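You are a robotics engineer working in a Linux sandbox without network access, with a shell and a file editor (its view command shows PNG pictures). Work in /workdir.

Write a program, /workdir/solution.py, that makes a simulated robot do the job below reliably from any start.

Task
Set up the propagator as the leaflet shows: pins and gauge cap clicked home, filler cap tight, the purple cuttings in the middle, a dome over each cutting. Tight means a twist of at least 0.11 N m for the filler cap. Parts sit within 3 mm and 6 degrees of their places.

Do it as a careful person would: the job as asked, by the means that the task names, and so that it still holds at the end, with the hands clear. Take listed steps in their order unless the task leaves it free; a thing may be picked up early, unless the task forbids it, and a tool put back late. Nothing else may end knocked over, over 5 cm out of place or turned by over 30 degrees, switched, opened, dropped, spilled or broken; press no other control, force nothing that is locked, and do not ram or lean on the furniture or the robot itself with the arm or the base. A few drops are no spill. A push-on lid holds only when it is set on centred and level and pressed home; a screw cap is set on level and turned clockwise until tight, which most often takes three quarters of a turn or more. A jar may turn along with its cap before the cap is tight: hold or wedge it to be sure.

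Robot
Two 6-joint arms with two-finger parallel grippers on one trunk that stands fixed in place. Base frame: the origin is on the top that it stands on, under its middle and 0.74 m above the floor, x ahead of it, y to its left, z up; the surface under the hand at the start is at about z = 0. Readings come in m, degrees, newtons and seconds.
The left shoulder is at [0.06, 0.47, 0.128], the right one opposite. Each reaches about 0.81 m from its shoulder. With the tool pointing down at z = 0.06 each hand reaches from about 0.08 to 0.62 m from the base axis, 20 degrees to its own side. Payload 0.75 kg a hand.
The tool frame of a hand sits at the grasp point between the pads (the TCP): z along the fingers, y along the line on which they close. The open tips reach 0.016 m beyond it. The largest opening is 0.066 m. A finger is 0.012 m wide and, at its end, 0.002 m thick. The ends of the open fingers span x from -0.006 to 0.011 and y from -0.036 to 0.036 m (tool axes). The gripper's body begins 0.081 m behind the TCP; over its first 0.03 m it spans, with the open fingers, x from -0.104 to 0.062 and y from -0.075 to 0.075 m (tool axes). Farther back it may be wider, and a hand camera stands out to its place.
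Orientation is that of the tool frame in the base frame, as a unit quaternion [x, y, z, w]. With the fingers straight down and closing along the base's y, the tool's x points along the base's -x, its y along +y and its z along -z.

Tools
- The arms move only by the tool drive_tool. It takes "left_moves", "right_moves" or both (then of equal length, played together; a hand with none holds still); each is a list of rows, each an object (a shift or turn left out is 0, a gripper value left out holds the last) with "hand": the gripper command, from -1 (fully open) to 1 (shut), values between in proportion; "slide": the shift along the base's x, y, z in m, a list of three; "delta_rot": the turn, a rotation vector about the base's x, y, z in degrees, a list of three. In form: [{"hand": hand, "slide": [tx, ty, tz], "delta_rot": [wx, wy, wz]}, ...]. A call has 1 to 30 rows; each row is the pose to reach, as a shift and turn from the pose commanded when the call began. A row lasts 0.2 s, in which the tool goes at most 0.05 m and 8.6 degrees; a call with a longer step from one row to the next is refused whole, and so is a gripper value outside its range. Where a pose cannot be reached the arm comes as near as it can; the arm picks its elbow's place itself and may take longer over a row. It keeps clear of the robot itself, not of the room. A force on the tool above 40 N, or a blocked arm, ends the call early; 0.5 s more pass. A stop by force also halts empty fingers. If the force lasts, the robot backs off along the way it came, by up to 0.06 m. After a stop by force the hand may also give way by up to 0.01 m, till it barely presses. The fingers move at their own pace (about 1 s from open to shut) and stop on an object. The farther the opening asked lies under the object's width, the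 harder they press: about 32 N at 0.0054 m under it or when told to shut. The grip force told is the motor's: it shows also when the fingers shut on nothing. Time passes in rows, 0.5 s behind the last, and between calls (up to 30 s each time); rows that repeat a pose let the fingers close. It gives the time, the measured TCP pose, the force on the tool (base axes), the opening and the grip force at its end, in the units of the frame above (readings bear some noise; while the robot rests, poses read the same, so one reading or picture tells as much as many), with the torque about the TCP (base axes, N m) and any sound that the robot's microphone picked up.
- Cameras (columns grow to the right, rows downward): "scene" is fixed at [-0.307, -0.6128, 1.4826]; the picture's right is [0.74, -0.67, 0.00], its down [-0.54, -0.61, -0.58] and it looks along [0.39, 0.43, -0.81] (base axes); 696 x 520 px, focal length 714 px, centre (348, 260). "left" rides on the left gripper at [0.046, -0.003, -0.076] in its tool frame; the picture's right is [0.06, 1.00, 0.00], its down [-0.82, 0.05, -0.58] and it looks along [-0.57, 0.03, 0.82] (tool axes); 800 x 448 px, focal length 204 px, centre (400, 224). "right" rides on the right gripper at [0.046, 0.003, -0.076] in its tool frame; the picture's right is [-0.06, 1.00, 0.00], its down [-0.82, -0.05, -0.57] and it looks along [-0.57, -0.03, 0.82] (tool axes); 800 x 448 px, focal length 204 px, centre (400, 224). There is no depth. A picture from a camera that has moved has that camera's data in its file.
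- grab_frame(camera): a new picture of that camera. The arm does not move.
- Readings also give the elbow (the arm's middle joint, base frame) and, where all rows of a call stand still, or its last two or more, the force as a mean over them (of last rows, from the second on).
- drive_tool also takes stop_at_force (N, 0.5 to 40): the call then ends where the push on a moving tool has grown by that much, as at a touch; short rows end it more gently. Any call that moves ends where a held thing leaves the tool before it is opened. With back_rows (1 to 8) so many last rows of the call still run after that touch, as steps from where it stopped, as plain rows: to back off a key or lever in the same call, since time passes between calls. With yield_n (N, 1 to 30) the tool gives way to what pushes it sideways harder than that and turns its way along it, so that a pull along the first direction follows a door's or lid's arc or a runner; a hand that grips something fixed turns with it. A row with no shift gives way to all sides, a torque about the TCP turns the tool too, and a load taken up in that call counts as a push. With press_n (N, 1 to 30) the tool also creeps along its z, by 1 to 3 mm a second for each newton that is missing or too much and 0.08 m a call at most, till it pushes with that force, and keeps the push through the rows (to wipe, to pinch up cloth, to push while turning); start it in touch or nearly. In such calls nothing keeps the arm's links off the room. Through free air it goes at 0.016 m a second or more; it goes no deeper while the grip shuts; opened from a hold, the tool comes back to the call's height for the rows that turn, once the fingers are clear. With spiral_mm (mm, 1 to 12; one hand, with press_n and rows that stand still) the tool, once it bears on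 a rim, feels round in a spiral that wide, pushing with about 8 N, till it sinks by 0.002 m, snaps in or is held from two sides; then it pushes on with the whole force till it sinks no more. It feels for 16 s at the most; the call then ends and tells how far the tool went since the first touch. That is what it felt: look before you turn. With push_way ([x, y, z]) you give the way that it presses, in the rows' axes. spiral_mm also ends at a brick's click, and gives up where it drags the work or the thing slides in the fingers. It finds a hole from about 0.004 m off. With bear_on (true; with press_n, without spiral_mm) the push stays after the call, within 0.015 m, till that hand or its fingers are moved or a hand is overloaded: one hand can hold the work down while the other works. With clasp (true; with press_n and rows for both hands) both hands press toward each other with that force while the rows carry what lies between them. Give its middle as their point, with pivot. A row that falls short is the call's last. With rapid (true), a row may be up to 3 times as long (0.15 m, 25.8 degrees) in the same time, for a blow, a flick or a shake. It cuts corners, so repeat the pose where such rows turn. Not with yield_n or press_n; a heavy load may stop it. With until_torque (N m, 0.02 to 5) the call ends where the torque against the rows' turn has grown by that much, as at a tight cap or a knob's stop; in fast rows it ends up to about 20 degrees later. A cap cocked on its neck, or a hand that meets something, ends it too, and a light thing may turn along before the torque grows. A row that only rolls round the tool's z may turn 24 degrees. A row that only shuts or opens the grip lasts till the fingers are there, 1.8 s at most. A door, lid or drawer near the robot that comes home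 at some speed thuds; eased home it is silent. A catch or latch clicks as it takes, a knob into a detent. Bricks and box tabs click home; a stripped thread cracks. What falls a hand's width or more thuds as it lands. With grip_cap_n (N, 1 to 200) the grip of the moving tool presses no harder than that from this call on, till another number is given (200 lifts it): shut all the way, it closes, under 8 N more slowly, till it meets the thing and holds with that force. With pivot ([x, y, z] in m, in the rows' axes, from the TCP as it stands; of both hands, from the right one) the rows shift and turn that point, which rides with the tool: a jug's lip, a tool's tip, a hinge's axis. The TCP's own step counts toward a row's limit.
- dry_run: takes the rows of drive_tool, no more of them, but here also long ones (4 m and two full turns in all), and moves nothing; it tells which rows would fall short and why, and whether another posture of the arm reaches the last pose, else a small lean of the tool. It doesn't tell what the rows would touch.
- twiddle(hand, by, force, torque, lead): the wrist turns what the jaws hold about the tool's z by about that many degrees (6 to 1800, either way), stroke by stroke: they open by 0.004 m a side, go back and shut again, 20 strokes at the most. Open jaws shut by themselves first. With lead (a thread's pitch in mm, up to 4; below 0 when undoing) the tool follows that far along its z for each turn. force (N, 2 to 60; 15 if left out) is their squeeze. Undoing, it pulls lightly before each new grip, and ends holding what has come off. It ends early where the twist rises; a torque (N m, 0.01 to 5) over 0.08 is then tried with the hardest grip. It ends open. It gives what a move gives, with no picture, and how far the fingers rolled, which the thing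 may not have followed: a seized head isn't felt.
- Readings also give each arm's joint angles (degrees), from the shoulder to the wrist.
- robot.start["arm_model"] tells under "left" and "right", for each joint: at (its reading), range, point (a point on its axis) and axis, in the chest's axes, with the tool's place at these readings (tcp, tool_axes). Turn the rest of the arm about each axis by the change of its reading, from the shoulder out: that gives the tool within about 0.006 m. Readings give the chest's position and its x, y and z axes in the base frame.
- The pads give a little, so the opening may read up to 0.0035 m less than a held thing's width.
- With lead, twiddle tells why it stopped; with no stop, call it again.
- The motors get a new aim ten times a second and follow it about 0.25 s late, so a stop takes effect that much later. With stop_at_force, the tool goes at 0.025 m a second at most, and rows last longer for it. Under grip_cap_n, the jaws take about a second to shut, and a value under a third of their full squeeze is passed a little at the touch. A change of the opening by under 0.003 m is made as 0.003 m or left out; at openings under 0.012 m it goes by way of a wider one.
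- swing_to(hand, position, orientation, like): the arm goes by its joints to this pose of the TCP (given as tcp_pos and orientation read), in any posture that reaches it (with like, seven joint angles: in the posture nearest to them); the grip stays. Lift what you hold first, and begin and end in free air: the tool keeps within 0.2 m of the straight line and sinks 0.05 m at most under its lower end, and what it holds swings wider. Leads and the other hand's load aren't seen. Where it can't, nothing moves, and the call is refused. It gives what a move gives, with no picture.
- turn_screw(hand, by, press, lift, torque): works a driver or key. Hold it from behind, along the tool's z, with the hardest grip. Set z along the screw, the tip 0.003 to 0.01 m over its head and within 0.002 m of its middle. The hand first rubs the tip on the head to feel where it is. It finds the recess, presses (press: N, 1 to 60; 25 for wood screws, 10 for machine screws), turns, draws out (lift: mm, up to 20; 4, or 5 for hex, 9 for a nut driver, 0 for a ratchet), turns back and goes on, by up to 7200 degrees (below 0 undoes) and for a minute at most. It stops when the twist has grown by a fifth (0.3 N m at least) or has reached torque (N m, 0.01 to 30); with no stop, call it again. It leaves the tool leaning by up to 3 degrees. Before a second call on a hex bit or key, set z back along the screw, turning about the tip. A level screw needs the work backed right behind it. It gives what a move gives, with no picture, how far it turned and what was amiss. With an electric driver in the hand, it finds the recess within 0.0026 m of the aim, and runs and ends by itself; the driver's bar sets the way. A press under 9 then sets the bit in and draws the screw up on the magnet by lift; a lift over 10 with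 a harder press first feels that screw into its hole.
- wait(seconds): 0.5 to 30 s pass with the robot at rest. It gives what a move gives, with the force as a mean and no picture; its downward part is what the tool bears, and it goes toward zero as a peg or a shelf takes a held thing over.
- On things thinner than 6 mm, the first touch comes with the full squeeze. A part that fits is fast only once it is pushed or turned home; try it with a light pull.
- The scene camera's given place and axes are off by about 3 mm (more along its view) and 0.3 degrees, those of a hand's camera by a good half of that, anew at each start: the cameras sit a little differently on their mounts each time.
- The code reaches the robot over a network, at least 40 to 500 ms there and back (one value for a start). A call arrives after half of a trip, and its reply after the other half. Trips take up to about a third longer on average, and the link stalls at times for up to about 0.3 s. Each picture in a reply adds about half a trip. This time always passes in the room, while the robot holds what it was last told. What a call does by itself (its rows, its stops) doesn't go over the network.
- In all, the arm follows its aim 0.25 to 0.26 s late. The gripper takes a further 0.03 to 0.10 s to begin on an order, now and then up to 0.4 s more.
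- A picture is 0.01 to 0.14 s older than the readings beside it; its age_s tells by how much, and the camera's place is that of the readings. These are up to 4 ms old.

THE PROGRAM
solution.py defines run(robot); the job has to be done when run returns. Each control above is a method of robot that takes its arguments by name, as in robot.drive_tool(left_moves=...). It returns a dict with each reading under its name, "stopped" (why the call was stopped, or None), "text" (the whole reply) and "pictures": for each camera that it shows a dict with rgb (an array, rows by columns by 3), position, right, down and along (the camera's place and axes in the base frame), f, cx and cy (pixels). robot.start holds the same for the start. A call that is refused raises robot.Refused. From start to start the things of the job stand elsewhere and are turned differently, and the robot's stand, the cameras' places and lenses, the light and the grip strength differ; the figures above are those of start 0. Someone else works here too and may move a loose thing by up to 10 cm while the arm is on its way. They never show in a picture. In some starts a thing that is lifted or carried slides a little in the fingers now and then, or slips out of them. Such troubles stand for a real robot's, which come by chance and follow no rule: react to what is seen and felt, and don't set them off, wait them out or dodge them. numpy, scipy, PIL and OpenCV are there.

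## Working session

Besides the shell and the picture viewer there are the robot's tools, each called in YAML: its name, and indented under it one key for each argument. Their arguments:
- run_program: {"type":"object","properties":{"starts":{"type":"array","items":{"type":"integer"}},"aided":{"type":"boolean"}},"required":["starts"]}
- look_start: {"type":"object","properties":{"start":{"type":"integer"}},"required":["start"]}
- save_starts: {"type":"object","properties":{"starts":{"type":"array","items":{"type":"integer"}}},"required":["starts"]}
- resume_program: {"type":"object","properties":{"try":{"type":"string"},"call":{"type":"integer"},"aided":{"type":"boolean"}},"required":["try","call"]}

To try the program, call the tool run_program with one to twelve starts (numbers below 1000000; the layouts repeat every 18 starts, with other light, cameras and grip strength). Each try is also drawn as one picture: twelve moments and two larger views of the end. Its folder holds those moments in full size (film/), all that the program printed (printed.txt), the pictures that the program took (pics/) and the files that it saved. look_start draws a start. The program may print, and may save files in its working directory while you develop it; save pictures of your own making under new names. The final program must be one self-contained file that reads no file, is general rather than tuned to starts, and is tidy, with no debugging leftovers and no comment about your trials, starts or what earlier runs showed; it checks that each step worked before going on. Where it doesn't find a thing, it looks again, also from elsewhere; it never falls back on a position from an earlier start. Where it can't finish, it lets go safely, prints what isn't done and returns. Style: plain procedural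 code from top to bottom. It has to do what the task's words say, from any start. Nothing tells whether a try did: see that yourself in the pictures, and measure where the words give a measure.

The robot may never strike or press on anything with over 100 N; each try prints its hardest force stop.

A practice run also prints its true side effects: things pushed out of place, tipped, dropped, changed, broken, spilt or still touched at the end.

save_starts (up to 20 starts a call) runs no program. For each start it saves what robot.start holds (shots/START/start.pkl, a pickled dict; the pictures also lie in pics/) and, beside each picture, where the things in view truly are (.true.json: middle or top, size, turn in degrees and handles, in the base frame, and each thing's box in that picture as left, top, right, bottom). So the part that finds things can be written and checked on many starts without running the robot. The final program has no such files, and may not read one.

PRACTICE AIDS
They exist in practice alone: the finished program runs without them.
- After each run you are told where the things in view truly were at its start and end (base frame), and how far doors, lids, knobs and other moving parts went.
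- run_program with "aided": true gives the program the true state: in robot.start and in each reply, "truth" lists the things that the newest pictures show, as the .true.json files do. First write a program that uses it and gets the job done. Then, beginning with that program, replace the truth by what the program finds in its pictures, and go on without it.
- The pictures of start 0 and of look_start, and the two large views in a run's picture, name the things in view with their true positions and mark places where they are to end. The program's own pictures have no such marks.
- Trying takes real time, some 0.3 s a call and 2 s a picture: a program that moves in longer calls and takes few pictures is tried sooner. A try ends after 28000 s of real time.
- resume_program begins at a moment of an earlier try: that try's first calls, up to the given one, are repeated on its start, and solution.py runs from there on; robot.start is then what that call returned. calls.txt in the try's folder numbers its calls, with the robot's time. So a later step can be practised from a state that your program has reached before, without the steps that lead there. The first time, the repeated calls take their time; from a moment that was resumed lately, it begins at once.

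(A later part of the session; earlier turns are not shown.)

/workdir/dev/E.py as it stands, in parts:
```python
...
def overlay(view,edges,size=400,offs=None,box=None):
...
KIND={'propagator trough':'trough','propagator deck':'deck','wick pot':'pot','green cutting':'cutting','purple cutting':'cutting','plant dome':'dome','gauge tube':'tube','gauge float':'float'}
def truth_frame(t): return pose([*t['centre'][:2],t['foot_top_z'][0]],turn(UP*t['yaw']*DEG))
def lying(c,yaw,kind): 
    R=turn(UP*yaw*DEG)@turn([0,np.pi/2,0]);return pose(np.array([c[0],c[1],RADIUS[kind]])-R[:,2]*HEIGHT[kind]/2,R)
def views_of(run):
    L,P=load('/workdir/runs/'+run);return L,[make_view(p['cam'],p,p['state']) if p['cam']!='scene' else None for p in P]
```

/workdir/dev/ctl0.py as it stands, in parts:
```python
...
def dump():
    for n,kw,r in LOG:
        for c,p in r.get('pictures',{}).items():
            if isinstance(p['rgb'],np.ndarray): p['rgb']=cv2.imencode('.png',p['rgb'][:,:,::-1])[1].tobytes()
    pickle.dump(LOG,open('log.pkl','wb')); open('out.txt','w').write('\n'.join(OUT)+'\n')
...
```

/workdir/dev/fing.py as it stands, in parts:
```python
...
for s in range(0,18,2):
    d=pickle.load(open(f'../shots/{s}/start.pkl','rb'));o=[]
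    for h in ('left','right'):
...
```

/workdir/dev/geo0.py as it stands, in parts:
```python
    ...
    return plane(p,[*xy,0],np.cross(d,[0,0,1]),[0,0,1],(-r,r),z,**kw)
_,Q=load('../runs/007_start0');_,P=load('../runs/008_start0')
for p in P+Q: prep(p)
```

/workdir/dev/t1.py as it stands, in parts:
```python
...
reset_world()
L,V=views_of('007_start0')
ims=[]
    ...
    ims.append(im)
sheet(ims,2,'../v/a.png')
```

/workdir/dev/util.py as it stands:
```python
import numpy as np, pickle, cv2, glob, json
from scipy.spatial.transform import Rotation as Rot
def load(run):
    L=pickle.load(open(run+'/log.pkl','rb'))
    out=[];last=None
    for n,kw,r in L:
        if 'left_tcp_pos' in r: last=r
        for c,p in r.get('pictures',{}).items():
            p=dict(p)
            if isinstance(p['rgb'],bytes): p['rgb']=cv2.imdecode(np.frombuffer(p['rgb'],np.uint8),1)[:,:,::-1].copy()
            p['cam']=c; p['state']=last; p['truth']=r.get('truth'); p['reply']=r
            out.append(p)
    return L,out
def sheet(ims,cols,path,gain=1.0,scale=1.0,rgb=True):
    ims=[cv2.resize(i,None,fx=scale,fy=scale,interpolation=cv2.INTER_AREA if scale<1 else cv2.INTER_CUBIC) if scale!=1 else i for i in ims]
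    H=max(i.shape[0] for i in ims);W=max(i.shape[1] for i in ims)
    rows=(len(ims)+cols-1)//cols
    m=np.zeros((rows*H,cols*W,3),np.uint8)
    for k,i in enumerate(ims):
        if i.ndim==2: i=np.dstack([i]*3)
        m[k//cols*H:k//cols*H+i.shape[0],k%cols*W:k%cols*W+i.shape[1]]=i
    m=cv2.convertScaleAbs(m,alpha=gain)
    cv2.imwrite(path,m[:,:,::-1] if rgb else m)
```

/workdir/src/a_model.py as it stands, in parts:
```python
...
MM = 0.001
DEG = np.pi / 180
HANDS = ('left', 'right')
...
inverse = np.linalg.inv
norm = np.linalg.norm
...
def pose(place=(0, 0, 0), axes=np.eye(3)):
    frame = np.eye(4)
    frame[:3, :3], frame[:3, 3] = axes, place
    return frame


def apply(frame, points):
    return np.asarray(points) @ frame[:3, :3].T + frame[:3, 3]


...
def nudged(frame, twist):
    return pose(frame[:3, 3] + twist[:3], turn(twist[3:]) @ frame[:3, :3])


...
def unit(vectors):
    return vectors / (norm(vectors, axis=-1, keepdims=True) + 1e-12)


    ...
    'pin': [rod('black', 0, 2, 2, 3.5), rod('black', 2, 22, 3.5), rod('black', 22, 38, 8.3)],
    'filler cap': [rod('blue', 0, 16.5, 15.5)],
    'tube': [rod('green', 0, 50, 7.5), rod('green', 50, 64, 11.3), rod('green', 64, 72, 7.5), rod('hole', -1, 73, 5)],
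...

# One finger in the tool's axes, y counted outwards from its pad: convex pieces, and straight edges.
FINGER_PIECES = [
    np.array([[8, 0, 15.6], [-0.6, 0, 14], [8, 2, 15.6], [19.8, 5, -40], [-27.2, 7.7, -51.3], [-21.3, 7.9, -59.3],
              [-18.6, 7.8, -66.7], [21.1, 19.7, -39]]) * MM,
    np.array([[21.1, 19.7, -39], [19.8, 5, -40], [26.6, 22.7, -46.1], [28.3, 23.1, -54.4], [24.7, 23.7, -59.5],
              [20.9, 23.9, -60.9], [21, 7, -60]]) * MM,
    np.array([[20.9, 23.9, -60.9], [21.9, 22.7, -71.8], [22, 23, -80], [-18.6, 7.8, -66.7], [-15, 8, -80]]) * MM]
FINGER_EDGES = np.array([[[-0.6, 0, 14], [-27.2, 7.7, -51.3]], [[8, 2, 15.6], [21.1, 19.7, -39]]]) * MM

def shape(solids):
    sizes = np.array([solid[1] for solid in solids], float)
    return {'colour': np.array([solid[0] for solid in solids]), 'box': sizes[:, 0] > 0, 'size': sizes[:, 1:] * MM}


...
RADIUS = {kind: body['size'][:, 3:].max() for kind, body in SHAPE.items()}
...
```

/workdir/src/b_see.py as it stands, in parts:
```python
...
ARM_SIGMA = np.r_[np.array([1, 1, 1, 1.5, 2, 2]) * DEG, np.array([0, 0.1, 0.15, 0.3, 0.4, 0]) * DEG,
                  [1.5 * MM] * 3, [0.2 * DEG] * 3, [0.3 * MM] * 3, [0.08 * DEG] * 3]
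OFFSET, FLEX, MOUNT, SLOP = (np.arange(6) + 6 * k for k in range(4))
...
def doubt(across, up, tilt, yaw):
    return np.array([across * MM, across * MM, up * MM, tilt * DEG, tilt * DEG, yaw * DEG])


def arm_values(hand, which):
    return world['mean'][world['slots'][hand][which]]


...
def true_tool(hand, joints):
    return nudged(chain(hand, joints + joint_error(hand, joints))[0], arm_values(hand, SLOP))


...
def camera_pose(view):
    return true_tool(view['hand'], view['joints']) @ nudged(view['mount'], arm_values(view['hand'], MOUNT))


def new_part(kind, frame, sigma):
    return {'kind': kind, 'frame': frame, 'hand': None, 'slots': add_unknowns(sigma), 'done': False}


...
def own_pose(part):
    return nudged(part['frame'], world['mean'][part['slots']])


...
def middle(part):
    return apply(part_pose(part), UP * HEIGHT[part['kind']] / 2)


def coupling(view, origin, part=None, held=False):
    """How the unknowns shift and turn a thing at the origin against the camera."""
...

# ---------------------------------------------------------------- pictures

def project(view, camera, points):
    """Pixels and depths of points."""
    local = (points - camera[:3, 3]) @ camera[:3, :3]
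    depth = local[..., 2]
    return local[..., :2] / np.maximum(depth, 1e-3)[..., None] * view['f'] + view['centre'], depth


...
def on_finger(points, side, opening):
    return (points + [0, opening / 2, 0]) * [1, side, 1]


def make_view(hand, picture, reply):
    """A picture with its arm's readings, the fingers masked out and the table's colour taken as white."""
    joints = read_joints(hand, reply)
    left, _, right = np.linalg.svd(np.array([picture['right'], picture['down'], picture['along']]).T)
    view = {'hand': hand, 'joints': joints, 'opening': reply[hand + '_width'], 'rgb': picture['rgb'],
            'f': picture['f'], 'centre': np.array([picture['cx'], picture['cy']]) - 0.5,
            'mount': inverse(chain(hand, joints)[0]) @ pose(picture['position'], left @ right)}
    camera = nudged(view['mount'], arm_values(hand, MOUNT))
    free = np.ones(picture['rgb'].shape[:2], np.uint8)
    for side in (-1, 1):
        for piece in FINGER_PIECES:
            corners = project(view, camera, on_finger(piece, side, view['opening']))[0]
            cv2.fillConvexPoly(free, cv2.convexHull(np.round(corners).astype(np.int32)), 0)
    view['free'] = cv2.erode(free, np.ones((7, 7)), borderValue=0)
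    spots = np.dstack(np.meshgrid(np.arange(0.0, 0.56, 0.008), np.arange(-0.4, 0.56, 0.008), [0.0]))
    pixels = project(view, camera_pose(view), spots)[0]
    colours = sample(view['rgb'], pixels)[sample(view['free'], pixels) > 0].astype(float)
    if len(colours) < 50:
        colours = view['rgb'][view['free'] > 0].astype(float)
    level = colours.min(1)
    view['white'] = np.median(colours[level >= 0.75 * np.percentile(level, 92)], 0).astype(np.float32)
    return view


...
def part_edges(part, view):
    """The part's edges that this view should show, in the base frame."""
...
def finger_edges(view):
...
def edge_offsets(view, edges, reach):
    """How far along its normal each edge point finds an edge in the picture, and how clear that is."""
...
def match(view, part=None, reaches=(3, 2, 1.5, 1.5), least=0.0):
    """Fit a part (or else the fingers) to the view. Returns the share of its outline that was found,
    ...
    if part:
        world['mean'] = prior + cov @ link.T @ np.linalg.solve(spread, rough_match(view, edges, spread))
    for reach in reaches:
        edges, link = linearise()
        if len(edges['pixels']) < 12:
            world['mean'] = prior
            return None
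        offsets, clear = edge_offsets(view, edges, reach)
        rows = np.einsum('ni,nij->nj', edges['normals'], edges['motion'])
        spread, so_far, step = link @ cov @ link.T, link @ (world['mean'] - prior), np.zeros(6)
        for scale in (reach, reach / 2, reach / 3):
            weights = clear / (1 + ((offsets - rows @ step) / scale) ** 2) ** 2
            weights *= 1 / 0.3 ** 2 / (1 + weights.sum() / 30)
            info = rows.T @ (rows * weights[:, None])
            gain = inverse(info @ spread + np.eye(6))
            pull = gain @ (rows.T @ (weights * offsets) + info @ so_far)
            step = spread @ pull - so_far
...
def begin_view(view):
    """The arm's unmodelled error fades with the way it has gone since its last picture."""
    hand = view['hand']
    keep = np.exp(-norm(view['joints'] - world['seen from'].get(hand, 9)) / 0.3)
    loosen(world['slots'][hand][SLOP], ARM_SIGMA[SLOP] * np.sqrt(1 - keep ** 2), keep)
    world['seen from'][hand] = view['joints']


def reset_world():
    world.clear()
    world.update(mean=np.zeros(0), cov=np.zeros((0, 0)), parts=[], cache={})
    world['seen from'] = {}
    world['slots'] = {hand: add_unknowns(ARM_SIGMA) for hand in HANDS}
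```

View /workdir/v/a.png

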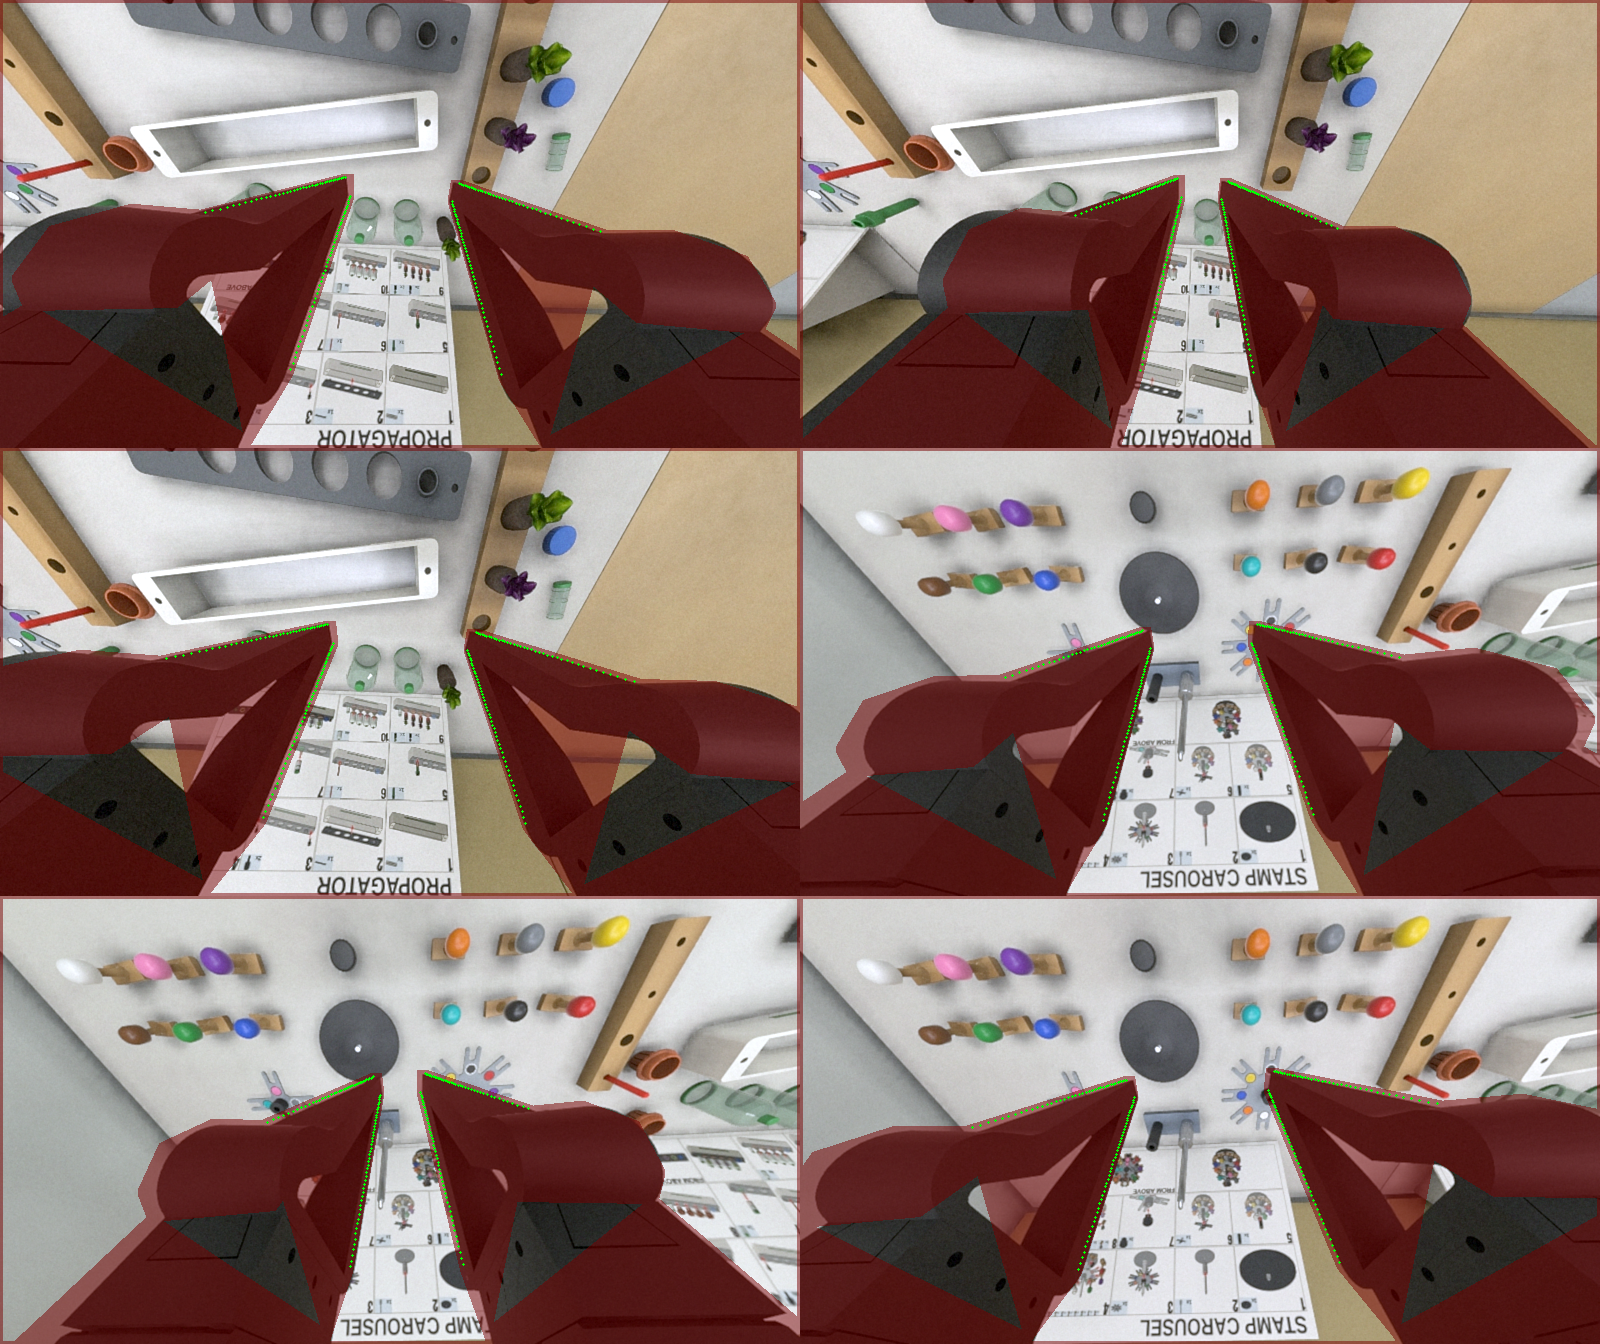

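```bash
cd /workdir/src; python - <<'EOF'
import re
s=open('a_model.py').read()
i=s.index('# One finger in the tool');j=s.index('FINGER_EDGES =')
s=s[:i]+'''# One finger in the tool's axes, y counted outwards from its pad: its outline for the camera, and two straight edges.
FINGER_OUTLINE = np.array([[8, 0, 15.6], [8, 2, 15.6], [21.1, 19.7, -39], [24.5, 21.5, -42.5], [26.9, 22.7, -46.1],
                           [28.2, 23.2, -50], [28.5, 23.5, -54.4], [24.9, 24, -59.5], [20.9, 24.2, -60.9], [22, 23.5, -72],
                           [22, 24, -82], [-15, 8, -82], [-18.6, 7.6, -66.7], [-21.3, 7.6, -59.3], [-27.2, 7.6, -51.3],
                           [-0.6, 0, 14]]) * MM
'''+s[j:]
open('a_model.py','w').write(s)
s=open('b_see.py').read()
s=s.replace('''        for piece in FINGER_PIECES:
            corners = project(view, camera, on_finger(piece, side, view['opening']))[0]
            cv2.fillConvexPoly(free, cv2.convexHull(np.round(corners).astype(np.int32)), 0)
''','''        corners = project(view, camera, on_finger(FINGER_OUTLINE, side, view['opening']))[0]
        cv2.fillPoly(free, [np.round(corners).astype(np.int32)], 0)
''')
open('b_see.py','w').write(s)
EOF
cd ../dev; cat > t2.py <<'EOF'
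from E import *
import E
from scipy.optimize import least_squares
reset_world()
groups=[]
for s in range(18):
    d=pickle.load(open(f'../shots/{s}/start.pkl','rb'))
    for h in HANDS: groups.append([make_view(h,d['pictures'][h],d)])
L,V=views_of('007_start0')
groups[0]+=[V[i] for i in (3,4,5,6,8)];groups[1]+=[V[i] for i in (33,34,35,36,38)]
for it in range(3):
    obs=[];M=[];sh=[]
    for g,vs in enumerate(groups):
        reset_world()
        for v in vs: sh.append(match(v,None,(12,8,4,2,1.5)))
        M.append(arm_values(vs[0]['hand'],MOUNT).copy())
        for v in vs:
            e=finger_edges(v);o,c=edge_offsets(v,e,2);u=e['pixels']+o[:,None]*e['normals']
            P=apply(inverse(true_tool(v['hand'],v['joints'])),e['points']);side=np.sign(P[:,1]);k=(P[:,0]>3*MM).astype(int)
            ok=c>.9;obs.append((g,v,u[ok],side[ok],k[ok],P[ok,2]))
    E0=E.FINGER_EDGES.copy()
    def res(x,det=False):
        ed=E0.copy();ed[:,:,:2]+=x[:8].reshape(2,2,2)*MM;m=x[8:].reshape(-1,6)*ARM_SIGMA[MOUNT];r=[]
        for g,v,u,side,k,z in obs:
            cam=nudged(v['mount'],m[g]);pts=ed[k]+[0,v['opening']/2,0];pts[:,:,1]*=side[:,None];p=project(v,cam,pts)[0];d=unit(p[:,1]-p[:,0]);w=u-p[:,0]
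            r.append((w[:,0]*d[:,1]-w[:,1]*d[:,0])*side)
        if det: return np.concatenate(r)
        return np.r_[np.concatenate(r)/.6,x[8:],x[:8]/5]
    x=least_squares(res,np.r_[np.zeros(8),(np.array(M)/ARM_SIGMA[MOUNT]).ravel()],loss='soft_l1',max_nfev=6).x
    E.FINGER_EDGES[:,:,:2]+=x[:8].reshape(2,2,2)*MM
    m=x[8:].reshape(-1,6)*ARM_SIGMA[MOUNT]
    print(np.round(np.percentile(sh,[0,10,50]),2),(E.FINGER_EDGES/MM).round(2).tolist(),res(x,1).std(),m.mean(0)*1e3,m.std(0)*1e3)
print(m[:2]*1e3)
r=res(x,1);z=np.concatenate([o[5] for o in obs]);k=np.concatenate([o[4] for o in obs])
for kk in (0,1): print([round(r[(k==kk)&(abs(z-zz*MM)<3*MM)].mean(),2) for zz in range(12,-38,-6)])
EOF
time python t2.py
```

```text
[0.54 0.83 0.97] [[[-2.08, 0.19, 14.0], [-25.99, 6.86, -51.3]], [[8.59, 2.1, 15.6], [19.74, 25.32, -39.0]]] 0.2795145674341612 [0.14 0.45 0.23 0.02 0.   0.37] [1.52 0.9  1.85 2.82 1.7  2.21]
[0.88 0.92 0.96] [[[-2.08, 0.18, 14.0], [-25.97, 6.86, -51.3]], [[8.59, 2.02, 15.6], [19.61, 25.74, -39.0]]] 0.3359703471072722 [0.13 0.46 0.21 0.05 0.01 0.58] [1.54 0.91 1.84 2.85 1.86 2.05]
[0.88 0.92 0.95] [[[-2.08, 0.18, 14.0], [-25.97, 6.86, -51.3]], [[8.61, 1.97, 15.6], [19.57, 25.89, -39.0]]] 0.3378712096284279 [0.13 0.46 0.21 0.03 0.01 0.53] [1.54 0.91 1.84 2.87 1.86 2.07]
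[[-0.7   1.24  1.91 -1.38  4.42  0.96]
 [ 1.05 -0.54  0.74  1.59 -1.82  2.65]]
[np.float64(-0.02), np.float64(-0.02), np.float64(-0.0), np.float64(-0.01), np.float64(0.01), np.float64(-0.03), np.float64(-0.04), np.float64(-0.03), np.float64(-0.03)]
[np.float64(-0.0), np.float64(0.02), np.float64(0.01), np.float64(-0.0), np.float64(0.01), np.float64(0.02), np.float64(0.05), np.float64(-0.06), np.float64(0.2)]
real	0m16.946s
user	0m19.647s
sys	0m0.621s
```

```bash
cd /workdir/src; sed -i 's/^FINGER_EDGES = .*/FINGER_EDGES = np.array([[[-2.9, 0.39, 12], [-25.6, 6.76, -50.3]], [[8.9, 2.75, 14], [16.6, 19.2, -24]]]) * MM/' a_model.py; cd ../dev; python t2.py | cut -c1-250 | head -5
```

```text
[0.92 0.94 0.98] [[[-2.82, 0.39, 12.0], [-25.6, 6.75, -50.3]], [[8.96, 2.54, 14.0], [16.57, 19.3, -24.0]]] 0.2812362933654319 [0.13 0.46 0.2  0.07 0.03 0.48] [1.55 0.9  1.83 2.86 1.63 2.23]
[0.92 0.95 0.99] [[[-2.82, 0.39, 12.0], [-25.6, 6.75, -50.3]], [[8.97, 2.52, 14.0], [16.56, 19.33, -24.0]]] 0.2786190208971189 [0.13 0.46 0.2  0.08 0.02 0.49] [1.55 0.9  1.83 2.86 1.64 2.22]
[0.92 0.95 0.99] [[[-2.81, 0.39, 12.0], [-25.6, 6.75, -50.3]], [[8.97, 2.53, 14.0], [16.57, 19.32, -24.0]]] 0.2748951859419854 [0.13 0.46 0.2  0.07 0.02 0.48] [1.55 0.9  1.83 2.85 1.63 2.23]
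[[-0.66  1.22  1.95 -1.4   3.76  0.75]
 [ 1.05 -0.5   0.73  1.95 -1.79  2.87]]/workdir/dev/t2.py:35: RuntimeWarning: Mean of empty slice.
  for kk in (0,1): print([round(r[(k==kk)&(abs(z-zz*MM)<3*MM)].mean(),2) for zz in range(12,-38,-6)])
numpy/_core/_methods.py:144: RuntimeWarning: invalid value encountered in scalar divide
  ret = ret.dtype.type(ret / rcount)
```

```bash
cd /workdir/src; sed -i 's/^FINGER_EDGES = .*/FINGER_EDGES = np.array([[[-2.81, 0.39, 12], [-25.6, 6.75, -50.3]], [[8.97, 2.53, 14], [16.57, 19.32, -24]]]) * MM/' a_model.py; cd ../dev; cat > s0.py <<'EOF'
from E import *
import E
CAL0={'left':([-0.09,-0.6,-0.48,-0.68,-0.2,0.18],[0,.01,.1,-.12,-.17,0]),'right':([-0.62,-0.76,0.06,1.05,0.97,1.01],[0,.03,.05,.04,-.4,0])}
def start0():
    reset_world()
    for h in HANDS:
        s=world['slots'][h];world['mean'][s[OFFSET]]=np.array(CAL0[h][0])*DEG;world['mean'][s[FLEX]]=np.array(CAL0[h][1])*DEG
    T=json.load(open('/workdir/shots/0/pics/000_scene.true.json'))['things']
    for t in T: world['parts'].append(new_part(KIND[t['name']],truth_frame(t),doubt(1,.3 if t['foot_top_z'][0] else .05,.05,1)))
    world['parts']+=[new_part('filler cap',pose([.285,.502,0]),doubt(3,.05,.05,1)),new_part('pin',lying([.143,-.148],-140,'pin'),doubt(2,.2,1,4)),new_part('pin',lying([.169,-.065],183,'pin'),doubt(3,.2,1,6))]
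def feed(V,log=None,kinds=None):
    for i,v in enumerate(V):
        if v is None: continue
        begin_view(v);match(v,None,(10,5,2,1.5) if world['cov'][world['slots'][v['hand']][MOUNT][0]].max()>1e-6 else (2,1.5),.6)
        v.update(make_view(v['hand'],v['pic'],v['pic']['state']))
        C=camera_pose(v)[:3,3];o=[]
        for p in sorted(world['parts'],key=lambda p:norm(middle(p)-C)-RADIUS[p['kind']]):
            if norm(middle(p)-C)>.4 or (kinds and p['kind'] not in kinds): continue
            s=match(v,p,least=.5)
            if s is not None:
                o.append((p['kind'],round(s,2)))
                if log is not None and s>.4:
                    e=part_edges(p,v);off,c=edge_offsets(v,e,2);log.append((v,p,e,off,c,apply(inverse(own_pose(p)),e['points']),norm(middle(p)-C),own_pose(p),camera_pose(v)))
        if log is None: print(i,v['hand'],*['%s:%.2f'%x for x in o])
def vs(run):
    L,P=load('/workdir/runs/'+run);return [dict(make_view(p['cam'],p,p['state']),pic=p) if p['cam']!='scene' else None for p in P]
def cal():
    for h in HANDS: print(h,arm_values(h,OFFSET)/DEG,arm_values(h,FLEX)/DEG,arm_values(h,MOUNT)*1e3)
if __name__=='__main__':
    start0();t=time.time()
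    feed(vs('010_start0')[3:]);cal();print(time.time()-t)
    for p in world['parts']: print(p['kind'],world['mean'][p['slots']]*[1e3,1e3,1e3,57.3,57.3,57.3])
EOF
python s0.py
```

```text
0 right trough:0.96 deck:0.57 pot:0.16 pot:0.36 dome:0.43 pot:0.35 pot:0.57 dome:0.40
1 right trough:0.97 deck:0.55 pot:0.34 float:0.36 tube:0.82 dome:0.29 pot:0.50 pot:0.60
2 right trough:0.98 deck:0.67 pin:0.97 pot:0.37 pin:1.00 float:0.31 dome:0.03
3 right pot:0.20 pin:0.90 pin:0.88 float:0.36
4 right pin:0.98 pot:0.45 pin:0.92 float:0.44 pot:0.39
5 right float:0.43 tube:0.70 pot:0.15
6 right trough:0.96 float:0.18 pot:0.28 tube:0.95 pot:0.41 dome:0.43
7 right float:0.00 tube:0.85 pot:0.42 pot:0.10 dome:0.53
8 right float:0.98 trough:0.94 pot:0.16 pot:0.44 pot:0.43 dome:0.33 dome:0.27
9 left deck:0.62 trough:1.00 cutting:0.29 dome:0.41 dome:0.46 cutting:0.10 dome:0.46 dome:0.50
10 left deck:0.74 trough:1.00 cutting:1.00 pot:0.42 pin:0.90
11 left deck:0.65 trough:1.00 dome:0.54 dome:0.41 dome:0.38 pot:0.45 pin:0.92
12 left trough:1.00 deck:0.60 dome:0.44 dome:0.35 dome:0.13 pot:0.54 pot:0.63 pot:0.22 pin:0.82 float:0.31 pin:0.92
13 left trough:1.00 dome:0.23 dome:0.24 dome:0.02 dome:0.06 cutting:0.22 cutting:0.25 pot:0.37
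14 left dome:0.22 dome:0.19 dome:0.41 dome:0.42 cutting:0.45 pot:0.44
15 left trough:0.92 deck:0.55 dome:0.25 dome:0.38 cutting:0.67 dome:0.04 dome:0.43 cutting:0.83
16 left deck:0.61 trough:0.79 cutting:0.35 cutting:0.31 dome:0.57 filler cap:0.77 cutting:1.00 dome:0.36 dome:0.46 dome:0.52
17 left cutting:0.36 cutting:0.23 filler cap:1.00 cutting:0.83 dome:0.00
18 left cutting:0.18 cutting:0.49 filler cap:1.00 cutting:0.93
19 left cutting:0.20 cutting:0.88 dome:0.47 dome:0.42
20 left cutting:0.70 cutting:0.23 filler cap:0.97 cutting:0.67
left [ 0.11 -0.51 -0.19 -0.81 -0.68  0.28] [ 0.   -0.01  0.17 -0.04 -0.1   0.  ] [-0.54  1.14  2.03 -2.24  2.43  0.66]
right [-0.65  0.19 -0.58  1.06  1.19  0.64] [ 0.   -0.03  0.1  -0.1  -0.25  0.  ] [ 1.17 -0.24  0.28  0.74 -1.19  5.06]
5.897207260131836
trough [ 0.39 -0.29 -0.02 -0.04 -0.01  0.15]
deck [ 0.01  0.06  0.02 -0.02 -0.   -0.55]
pot [0. 0. 0. 0. 0. 0.]
cutting [0. 0. 0. 0. 0. 0.]
dome [0. 0. 0. 0. 0. 0.]
pot [ 1.41 -1.26  0.   -0.02  0.   -0.  ]
cutting [ 1.06  0.41 -0.    0.    0.   -0.  ]
dome [ 1.26 -2.26  0.    0.    0.    0.  ]
pot [-0.66  2.45 -0.01 -0.    0.   -0.  ]
cutting [ 1.03 -0.81  0.01  0.    0.    0.  ]
dome [ 1.74 -1.13  0.   -0.   -0.01  0.  ]
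pot [ 0.05  0.48 -0.    0.    0.   -0.  ]
cutting [ 2.1  -2.13  0.01  0.    0.    0.  ]
dome [-0.66 -0.75  0.01 -0.   -0.01 -0.  ]
tube [-0.25 -0.83 -0.   -0.02 -0.01  0.  ]
float [-1.1  -0.66 -0.04  0.   -0.   -0.  ]
filler cap [-1.63  1.04  0.01 -0.01  0.    0.  ]
pin [-0.57  0.76 -0.11  0.73 -0.88 -0.57]
pin [-3.27 -2.07 -0.16  0.08 -1.31  0.56]
```

```bash
cd /workdir/dev; cat > t3.py <<'EOF'
from s0 import *
start0();feed(vs('010_start0')[3:],[])
Q=vs('007_start0');P=vs('008_start0')
sel={'deck':[Q[23],Q[25],Q[29]],'pot':[P[3],P[8],P[9],Q[43]],'cutting':[Q[17],Q[18],Q[19]],'dome':[Q[20],Q[21],Q[22]],'tube':[Q[39],Q[40],Q[42]],'float':[P[5],P[6]],'pin':[P[12],P[14]],'filler cap':[Q[15],Q[16]]}
ims=[]
for k in sys.argv[1:]:
    for v in sel[k]:
        begin_view(v);T=true_tool(v['hand'],v['joints'])
        p=min([p for p in world['parts'] if p['kind']==k],key=lambda p:norm(middle(p)[:2]-T[:2,3]))
        s=match(v,p);im=overlay(v,part_edges(p,v),480,box=None if k!='deck' else (np.array([560,140]),130));cv2.putText(im,'%s %s'%(k,s and round(s,2)),(3,14),0,.5,(255,0,0));ims.append(im)
sheet(ims,4,'../v/a.png')
EOF
python t3.py deck pot cutting dome tube
```

```text
(no output)
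```

View /workdir/v/a.png

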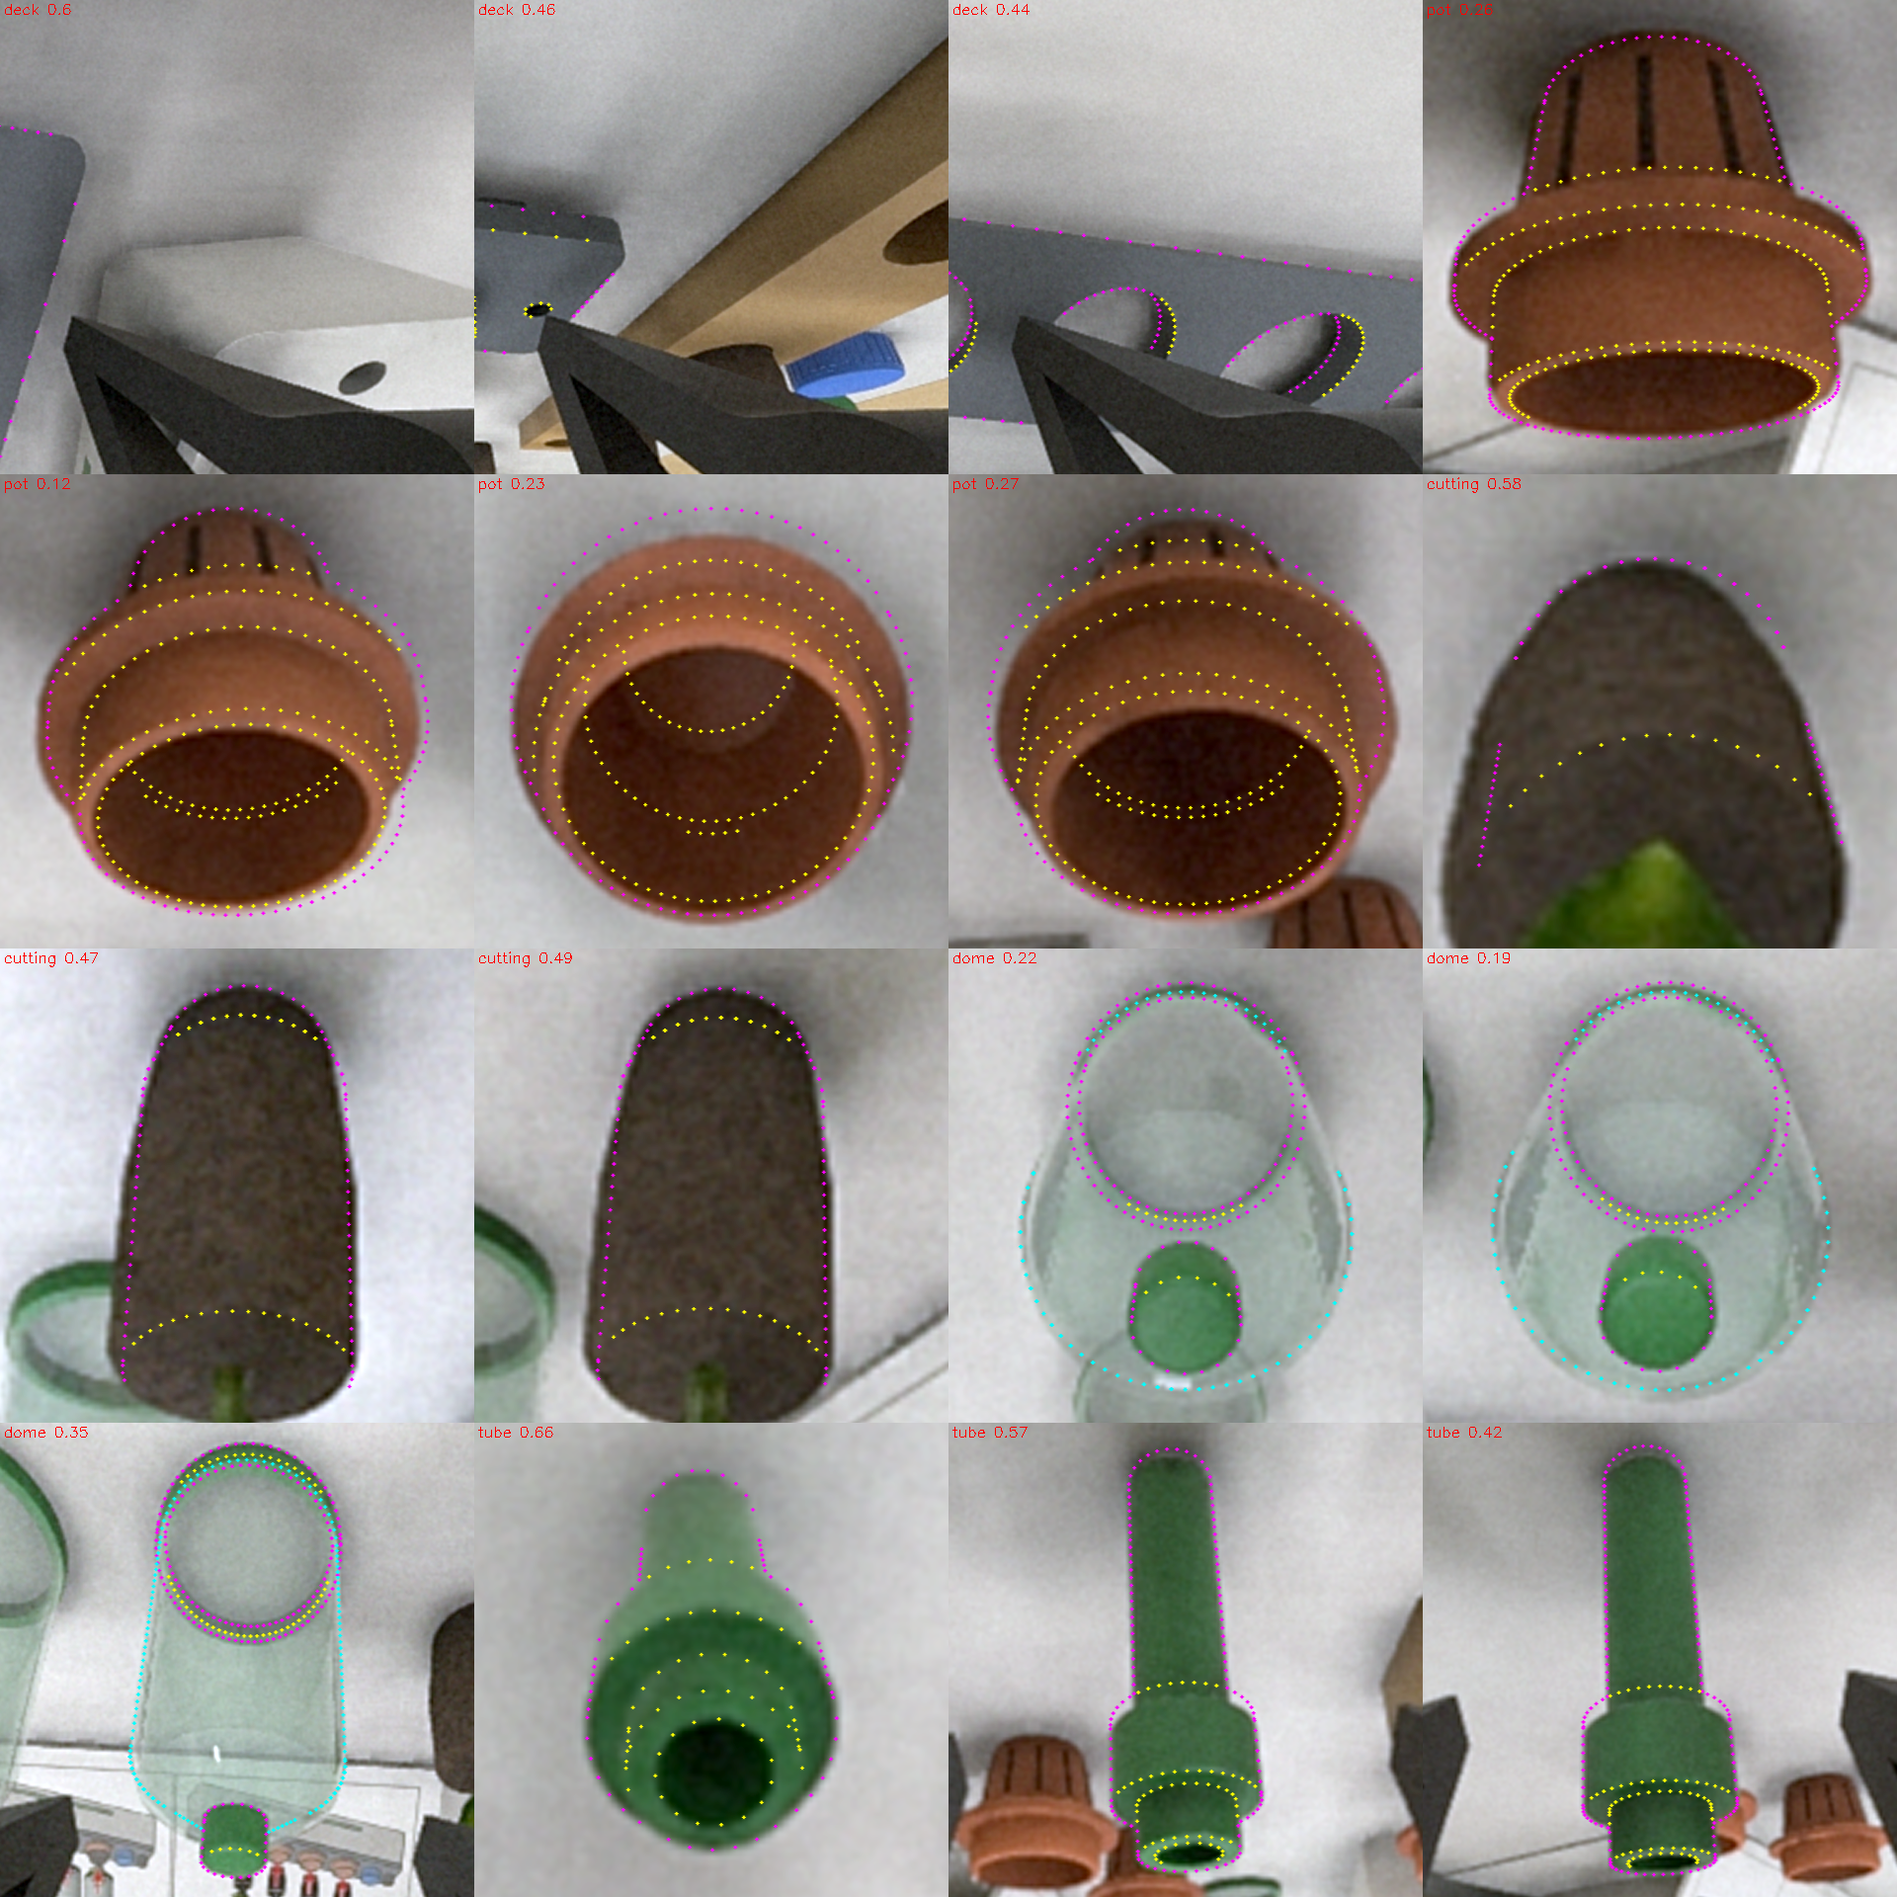

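```bash
cd /workdir/dev; cat > dims.py <<'EOF'
from s0 import *
import re
D=dict(dz0=8,dz1=16,dhx=178,dhy=29,dnr=13,dnz=26.5,dni=10,dtr=8.25,dpr=19,dqr=3.8,
 thx=178,thy=31,tix=154,tiy=26,tqr=3.8,tfl=4,
 pa=14.7,pb=18.5,pz1=25,pf=24.5,pz2=28,pr=20,pz3=40,pi=17.6,
 ca=11,cb=14.5,cz1=18,cc=14.6,cz2=52,
 mr=24,mz=4,mi=22.4,kz0=82,kz1=92,kr=6.5,
 ur=7.5,uz1=50,uc=11.3,uz2=64,us=7.3,uz3=72,ui=5,
 fr=4.4,fz=87,br=15.5,bz=16.5,na=2,nz0=2,nr=3.5,nz1=22,nh=8.3,nz2=38)
if os.path.exists('dims.json'): D.update(json.load(open('dims.json')))
FIX=('dz0','pz3x','uz3x','nz2','fz')
def solids(d):
    g=type('g',(),d)
    return {'trough':[box('side',0,59.7,g.thx,g.thy),box('white',59.7,60,g.thx,g.thy),box('hole',g.tfl,61,g.tix,g.tiy)]+[rod('hole',40,61,g.tqr,x=x) for x in PIN_X],
    'deck':[box('grey',g.dz0,g.dz1,g.dhx,g.dhy),rod('grey',g.dz1,g.dnz,g.dnr,x=NECK_X),rod('hole',g.dz0-1,g.dnz+1,g.dni,x=NECK_X),rod('hole',g.dz0-1,g.dz1+1,g.dtr,x=TUBE_X)]+[rod('hole',g.dz0-1,g.dz1+1,g.dpr,x=x) for x in POT_X]+[rod('hole',g.dz0-1,g.dz1+1,g.dqr,x=x) for x in PIN_X],
    'pin':[rod('black',0,g.nz0,g.na,g.nr),rod('black',g.nz0,g.nz1,g.nr),rod('black',g.nz1,g.nz2,g.nh)],
    'filler cap':[rod('blue',0,g.bz,g.br)],
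    'tube':[rod('green',0,g.uz1,g.ur),rod('green',g.uz1,g.uz2,g.uc),rod('green',g.uz2,g.uz3,g.us),rod('hole',-1,g.uz3+1,g.ui)],
    'float':[rod('red',0,2,3,g.fr),rod('red',2,g.fz-2,g.fr),rod('red',g.fz-2,g.fz,g.fr,3)],
    'pot':[rod('orange',0,g.pz1,g.pa,g.pb),rod('orange',g.pz1,g.pz2,g.pf),rod('orange',g.pz2,g.pz3,g.pr),rod('hole',g.pz2,g.pz3+1,g.pi)],
    'cutting':[rod('brown',0,g.cz1,g.ca,g.cb),rod('brown',g.cz1,g.cz2,g.cb,g.cc),rod('leaf',58,99,13)],
    'dome':[rod('green',0,g.mz,g.mr),rod('hole',-1,g.mz+1,g.mi),rod('green',g.kz0,g.kz1,g.kr)]}
def setd():
    for k,s in solids(D).items(): SHAPE[k]=shape(s)
def sdf_disp(kind,X,name):
    # displacement of edge points for +0.1 mm in a dim
    b0=SHAPE[kind];b1=shape(solids(dict(D,**{name:D[name]+.1}))[kind]);d=np.zeros_like(X);done=np.zeros(len(X),bool)
    if np.allclose(b0['size'],b1['size']): return None
    for c,bx,s0,s1 in zip(b0['colour'],b0['box'],b0['size'],b1['size']):
        x,z0,z1,a,b=s0;ds=s1-s0
        if c=='leaf': continue
        if c=='hole': z0+=MM;z1-=MM
        t=(X[:,2]-z0)/(z1-z0);inz=(t>-1e-4)&(t<1+1e-4);rel=X-[x,0,0];dz=ds[1]+t*(ds[2]-ds[1])
        if bx:
            on=inz&~done&(abs(abs(rel[:,0])-a)<1e-6)&(abs(rel[:,1])<=b);d[on,0]=np.sign(rel[on,0])*ds[3];d[on,2]=dz[on];done|=on
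            on=inz&~done&(abs(abs(rel[:,1])-b)<1e-6)&(abs(rel[:,0])<=a);d[on,1]=np.sign(rel[on,1])*ds[4];d[on,2]=dz[on];done|=on
        else:
            r=norm(rel[:,:2],axis=1);on=inz&~done&(abs(r-a-t*(b-a))<1e-6)
            d[on,:2]=rel[on,:2]/r[on,None]*(ds[3]+t*(ds[4]-ds[3]))[on,None];d[on,2]=dz[on];done|=on
    return d*10
start0();setd()
V=vs('010_start0')[3:]+[v for i,v in enumerate(vs('007_start0')) if i>8]+vs('008_start0')[3:18]+vs('009_start0')[3:5]
V=[v for v in V if v]
feed(V[:21],[],kinds=('trough',))
start=world['mean'].copy();names=[k for k in D if k not in FIX];N=len(start);slop=np.zeros((len(V),6))
sig=np.r_[ARM_SIGMA,ARM_SIGMA,np.concatenate([doubt(1.5,.4 if p['frame'][2,3]>1e-3 else .02,1 if p['kind']=='pin' else .03,5) for p in world['parts']])]
for it,reach in enumerate(eval(sys.argv[1])):
    M=N+len(names)+6*len(V);H=np.zeros((M,M));g=np.zeros(M);sh={};rs=[]
    for i,v in enumerate(V):
        sl=world['slots'][v['hand']][SLOP];world['mean'][sl]=slop[i];C=camera_pose(v)[:3,3];col=np.arange(N);col[sl]=N+len(names)+6*i+np.arange(6)
        for p in world['parts']+[None]:
            if p and (norm(middle(p)-C)>.33): continue
            e=part_edges(p,v) if p else finger_edges(v)
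            if len(e['pixels'])<12: continue
            off,c=edge_offsets(v,e,reach);c=c*(e['inside']!='clear');T=own_pose(p) if p else true_tool(v['hand'],v['joints'])
            rows=np.einsum('ni,nij->nj',e['normals'],e['motion']);J=rows@coupling(v,T[:3,3],p,held=not p);Jd=np.zeros((len(J),len(names)))
            if p:
                X=apply(inverse(T),e['points']);sh.setdefault(p['kind'],[]).append((c*(abs(off)<.7)).mean())
                for k,n in enumerate(names):
                    d=sdf_disp(p['kind'],X,n)
                    if d is not None: Jd[:,k]=(rows[:,:3]*(d@T[:3,:3].T)).sum(1)
            w=c/(1+(off/(reach/2.5))**2)**2;w*=11/(1+w.sum()/40)*(1 if p else .1)
            A=np.hstack([J,Jd]);ix=np.r_[col,N+np.arange(len(names))];H[np.ix_(ix,ix)]+=A.T@(A*w[:,None]);g[ix]+=A.T@(w*off)
    sg=np.r_[np.maximum(sig,1e-7),[.5]*len(names),np.tile(ARM_SIGMA[SLOP],len(V))];x0=np.r_[world['mean'],np.zeros(len(names)),slop.ravel()]
    H+=np.diag(sg**-2);g-=x0/sg**2;dx=sg*np.linalg.solve(H*sg*sg[:,None],g*sg);sd=sg*np.sqrt(np.diag(inverse(H*sg*sg[:,None])))
    world['mean']+=dx[:N];slop+=dx[N+len(names):].reshape(-1,6)
    for k,n in enumerate(names): D[n]+=dx[N+k]
    setd();print(it,{k:round(float(np.mean(s)),2) for k,s in sh.items()},slop.std(0)*[1e3,1e3,1e3,57.3,57.3,57.3])
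print(' '.join('%s=%.2f(%.2f)'%(n,D[n],sd[N+k]) for k,n in enumerate(names)));cal()
print(np.array([world['mean'][p['slots']][:3]*1e3 for p in world['parts']]).T)
json.dump(D,open('dims.json','w'));pickle.dump((world['mean'],slop),open('dims.pkl','wb'))
EOF
rm -f dims.json; time python dims.py "[4,4,3,3,2,2,1.5,1.5]"
```

```text
0 {'pot': 0.19, 'float': 0.09, 'pin': 0.09, 'tube': 0.22, 'dome': 0.01, 'trough': 0.07, 'deck': 0.03, 'cutting': 0.02, 'filler cap': 0.02} [0.25 0.26 0.26 0.05 0.07 0.08]
1 {'pot': 0.23, 'float': 0.14, 'pin': 0.22, 'tube': 0.29, 'dome': 0.04, 'trough': 0.13, 'deck': 0.03, 'cutting': 0.03, 'filler cap': 0.04} [0.36 0.35 0.38 0.07 0.1  0.1 ]
2 {'pot': 0.29, 'float': 0.18, 'pin': 0.3, 'tube': 0.35, 'dome': 0.04, 'trough': 0.16, 'deck': 0.04, 'cutting': 0.04, 'filler cap': 0.04} [0.39 0.33 0.38 0.07 0.1  0.1 ]
3 {'pot': 0.31, 'float': 0.21, 'pin': 0.33, 'tube': 0.38, 'dome': 0.04, 'trough': 0.17, 'deck': 0.04, 'cutting': 0.04, 'filler cap': 0.05} [0.42 0.34 0.4  0.07 0.1  0.11]
4 {'pot': 0.32, 'float': 0.22, 'pin': 0.35, 'tube': 0.4, 'dome': 0.04, 'trough': 0.17, 'deck': 0.04, 'cutting': 0.05, 'filler cap': 0.04} [0.41 0.3  0.36 0.06 0.09 0.1 ]
5 {'pot': 0.33, 'float': 0.23, 'pin': 0.35, 'tube': 0.41, 'dome': 0.04, 'trough': 0.18, 'deck': 0.04, 'cutting': 0.06, 'filler cap': 0.03} [0.4  0.3  0.34 0.06 0.08 0.1 ]
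6 {'pot': 0.34, 'float': 0.24, 'pin': 0.35, 'tube': 0.42, 'dome': 0.04, 'trough': 0.17, 'deck': 0.05, 'cutting': 0.06, 'filler cap': 0.04} [0.37 0.28 0.31 0.05 0.07 0.09]
7 {'pot': 0.34, 'float': 0.24, 'pin': 0.36, 'tube': 0.43, 'dome': 0.04, 'trough': 0.17, 'deck': 0.04, 'cutting': 0.07, 'filler cap': 0.04} [0.36 0.28 0.29 0.05 0.07 0.09]
dz1=16.07(0.07) dhx=177.19(0.13) dhy=28.43(0.08) dnr=13.12(0.07) dnz=26.95(0.14) dni=10.36(0.10) dtr=8.56(0.10) dpr=19.21(0.03) dqr=3.18(0.10) thx=177.75(0.11) thy=30.71(0.05) tix=154.52(0.14) tiy=25.91(0.06) tqr=4.02(0.13) tfl=3.95(0.50) pa=14.18(0.07) pb=17.17(0.15) pz1=25.82(0.07) pf=24.74(0.03) pz2=26.37(0.07) pr=18.68(0.02) pz3=39.26(0.06) pi=17.17(0.03) ca=12.31(0.13) cb=13.42(0.09) cz1=18.47(0.29) cc=13.95(0.10) cz2=51.34(0.15) mr=22.86(0.10) mz=5.37(0.09) mi=21.61(0.11) kz0=81.89(0.13) kz1=91.00(0.09) kr=6.36(0.07) ur=7.56(0.02) uz1=49.41(0.16) uc=11.07(0.03) uz2=63.07(0.10) us=7.41(0.03) uz3=71.48(0.09) ui=5.08(0.04) fr=4.12(0.02) br=16.59(0.15) bz=16.78(0.16) na=1.75(0.16) nz0=2.09(0.11) nr=3.35(0.02) nz1=22.06(0.06) nh=8.21(0.03)
left [-0.13  0.01 -0.92  1.57 -4.28  0.94] [ 0.    0.06 -0.05 -0.26 -0.47  0.  ] [-0.57  1.25  1.95 -1.07  2.53  0.96]
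right [-0.53  0.15 -0.2   1.06  1.22  1.02] [ 0.   -0.01 -0.04  0.01 -0.04  0.  ] [ 1.24 -0.75  0.84 -1.13 -2.89  1.02]
[[-1.14 -0.82 -0.2   0.44  1.02 -0.01  0.75  0.12 -0.83  0.36 -0.68 -0.63 -0.43 -1.14 -0.57 -1.31 -1.84 -0.25 -1.33]
 [-0.32  0.69  0.64 -0.5   0.24  0.42 -1.01  0.26  0.21 -1.   -1.    0.22 -1.46  0.02  0.24  0.17 -0.92  1.43 -0.67]
 [-0.   -0.   -0.01  1.02  0.    0.01  0.   -0.   -0.    0.37  0.   -0.01 -0.   -0.    0.01 -0.1   0.   -0.23  0.15]]
real	1m4.183s
user	2m2.339s
sys	0m0.447s
```

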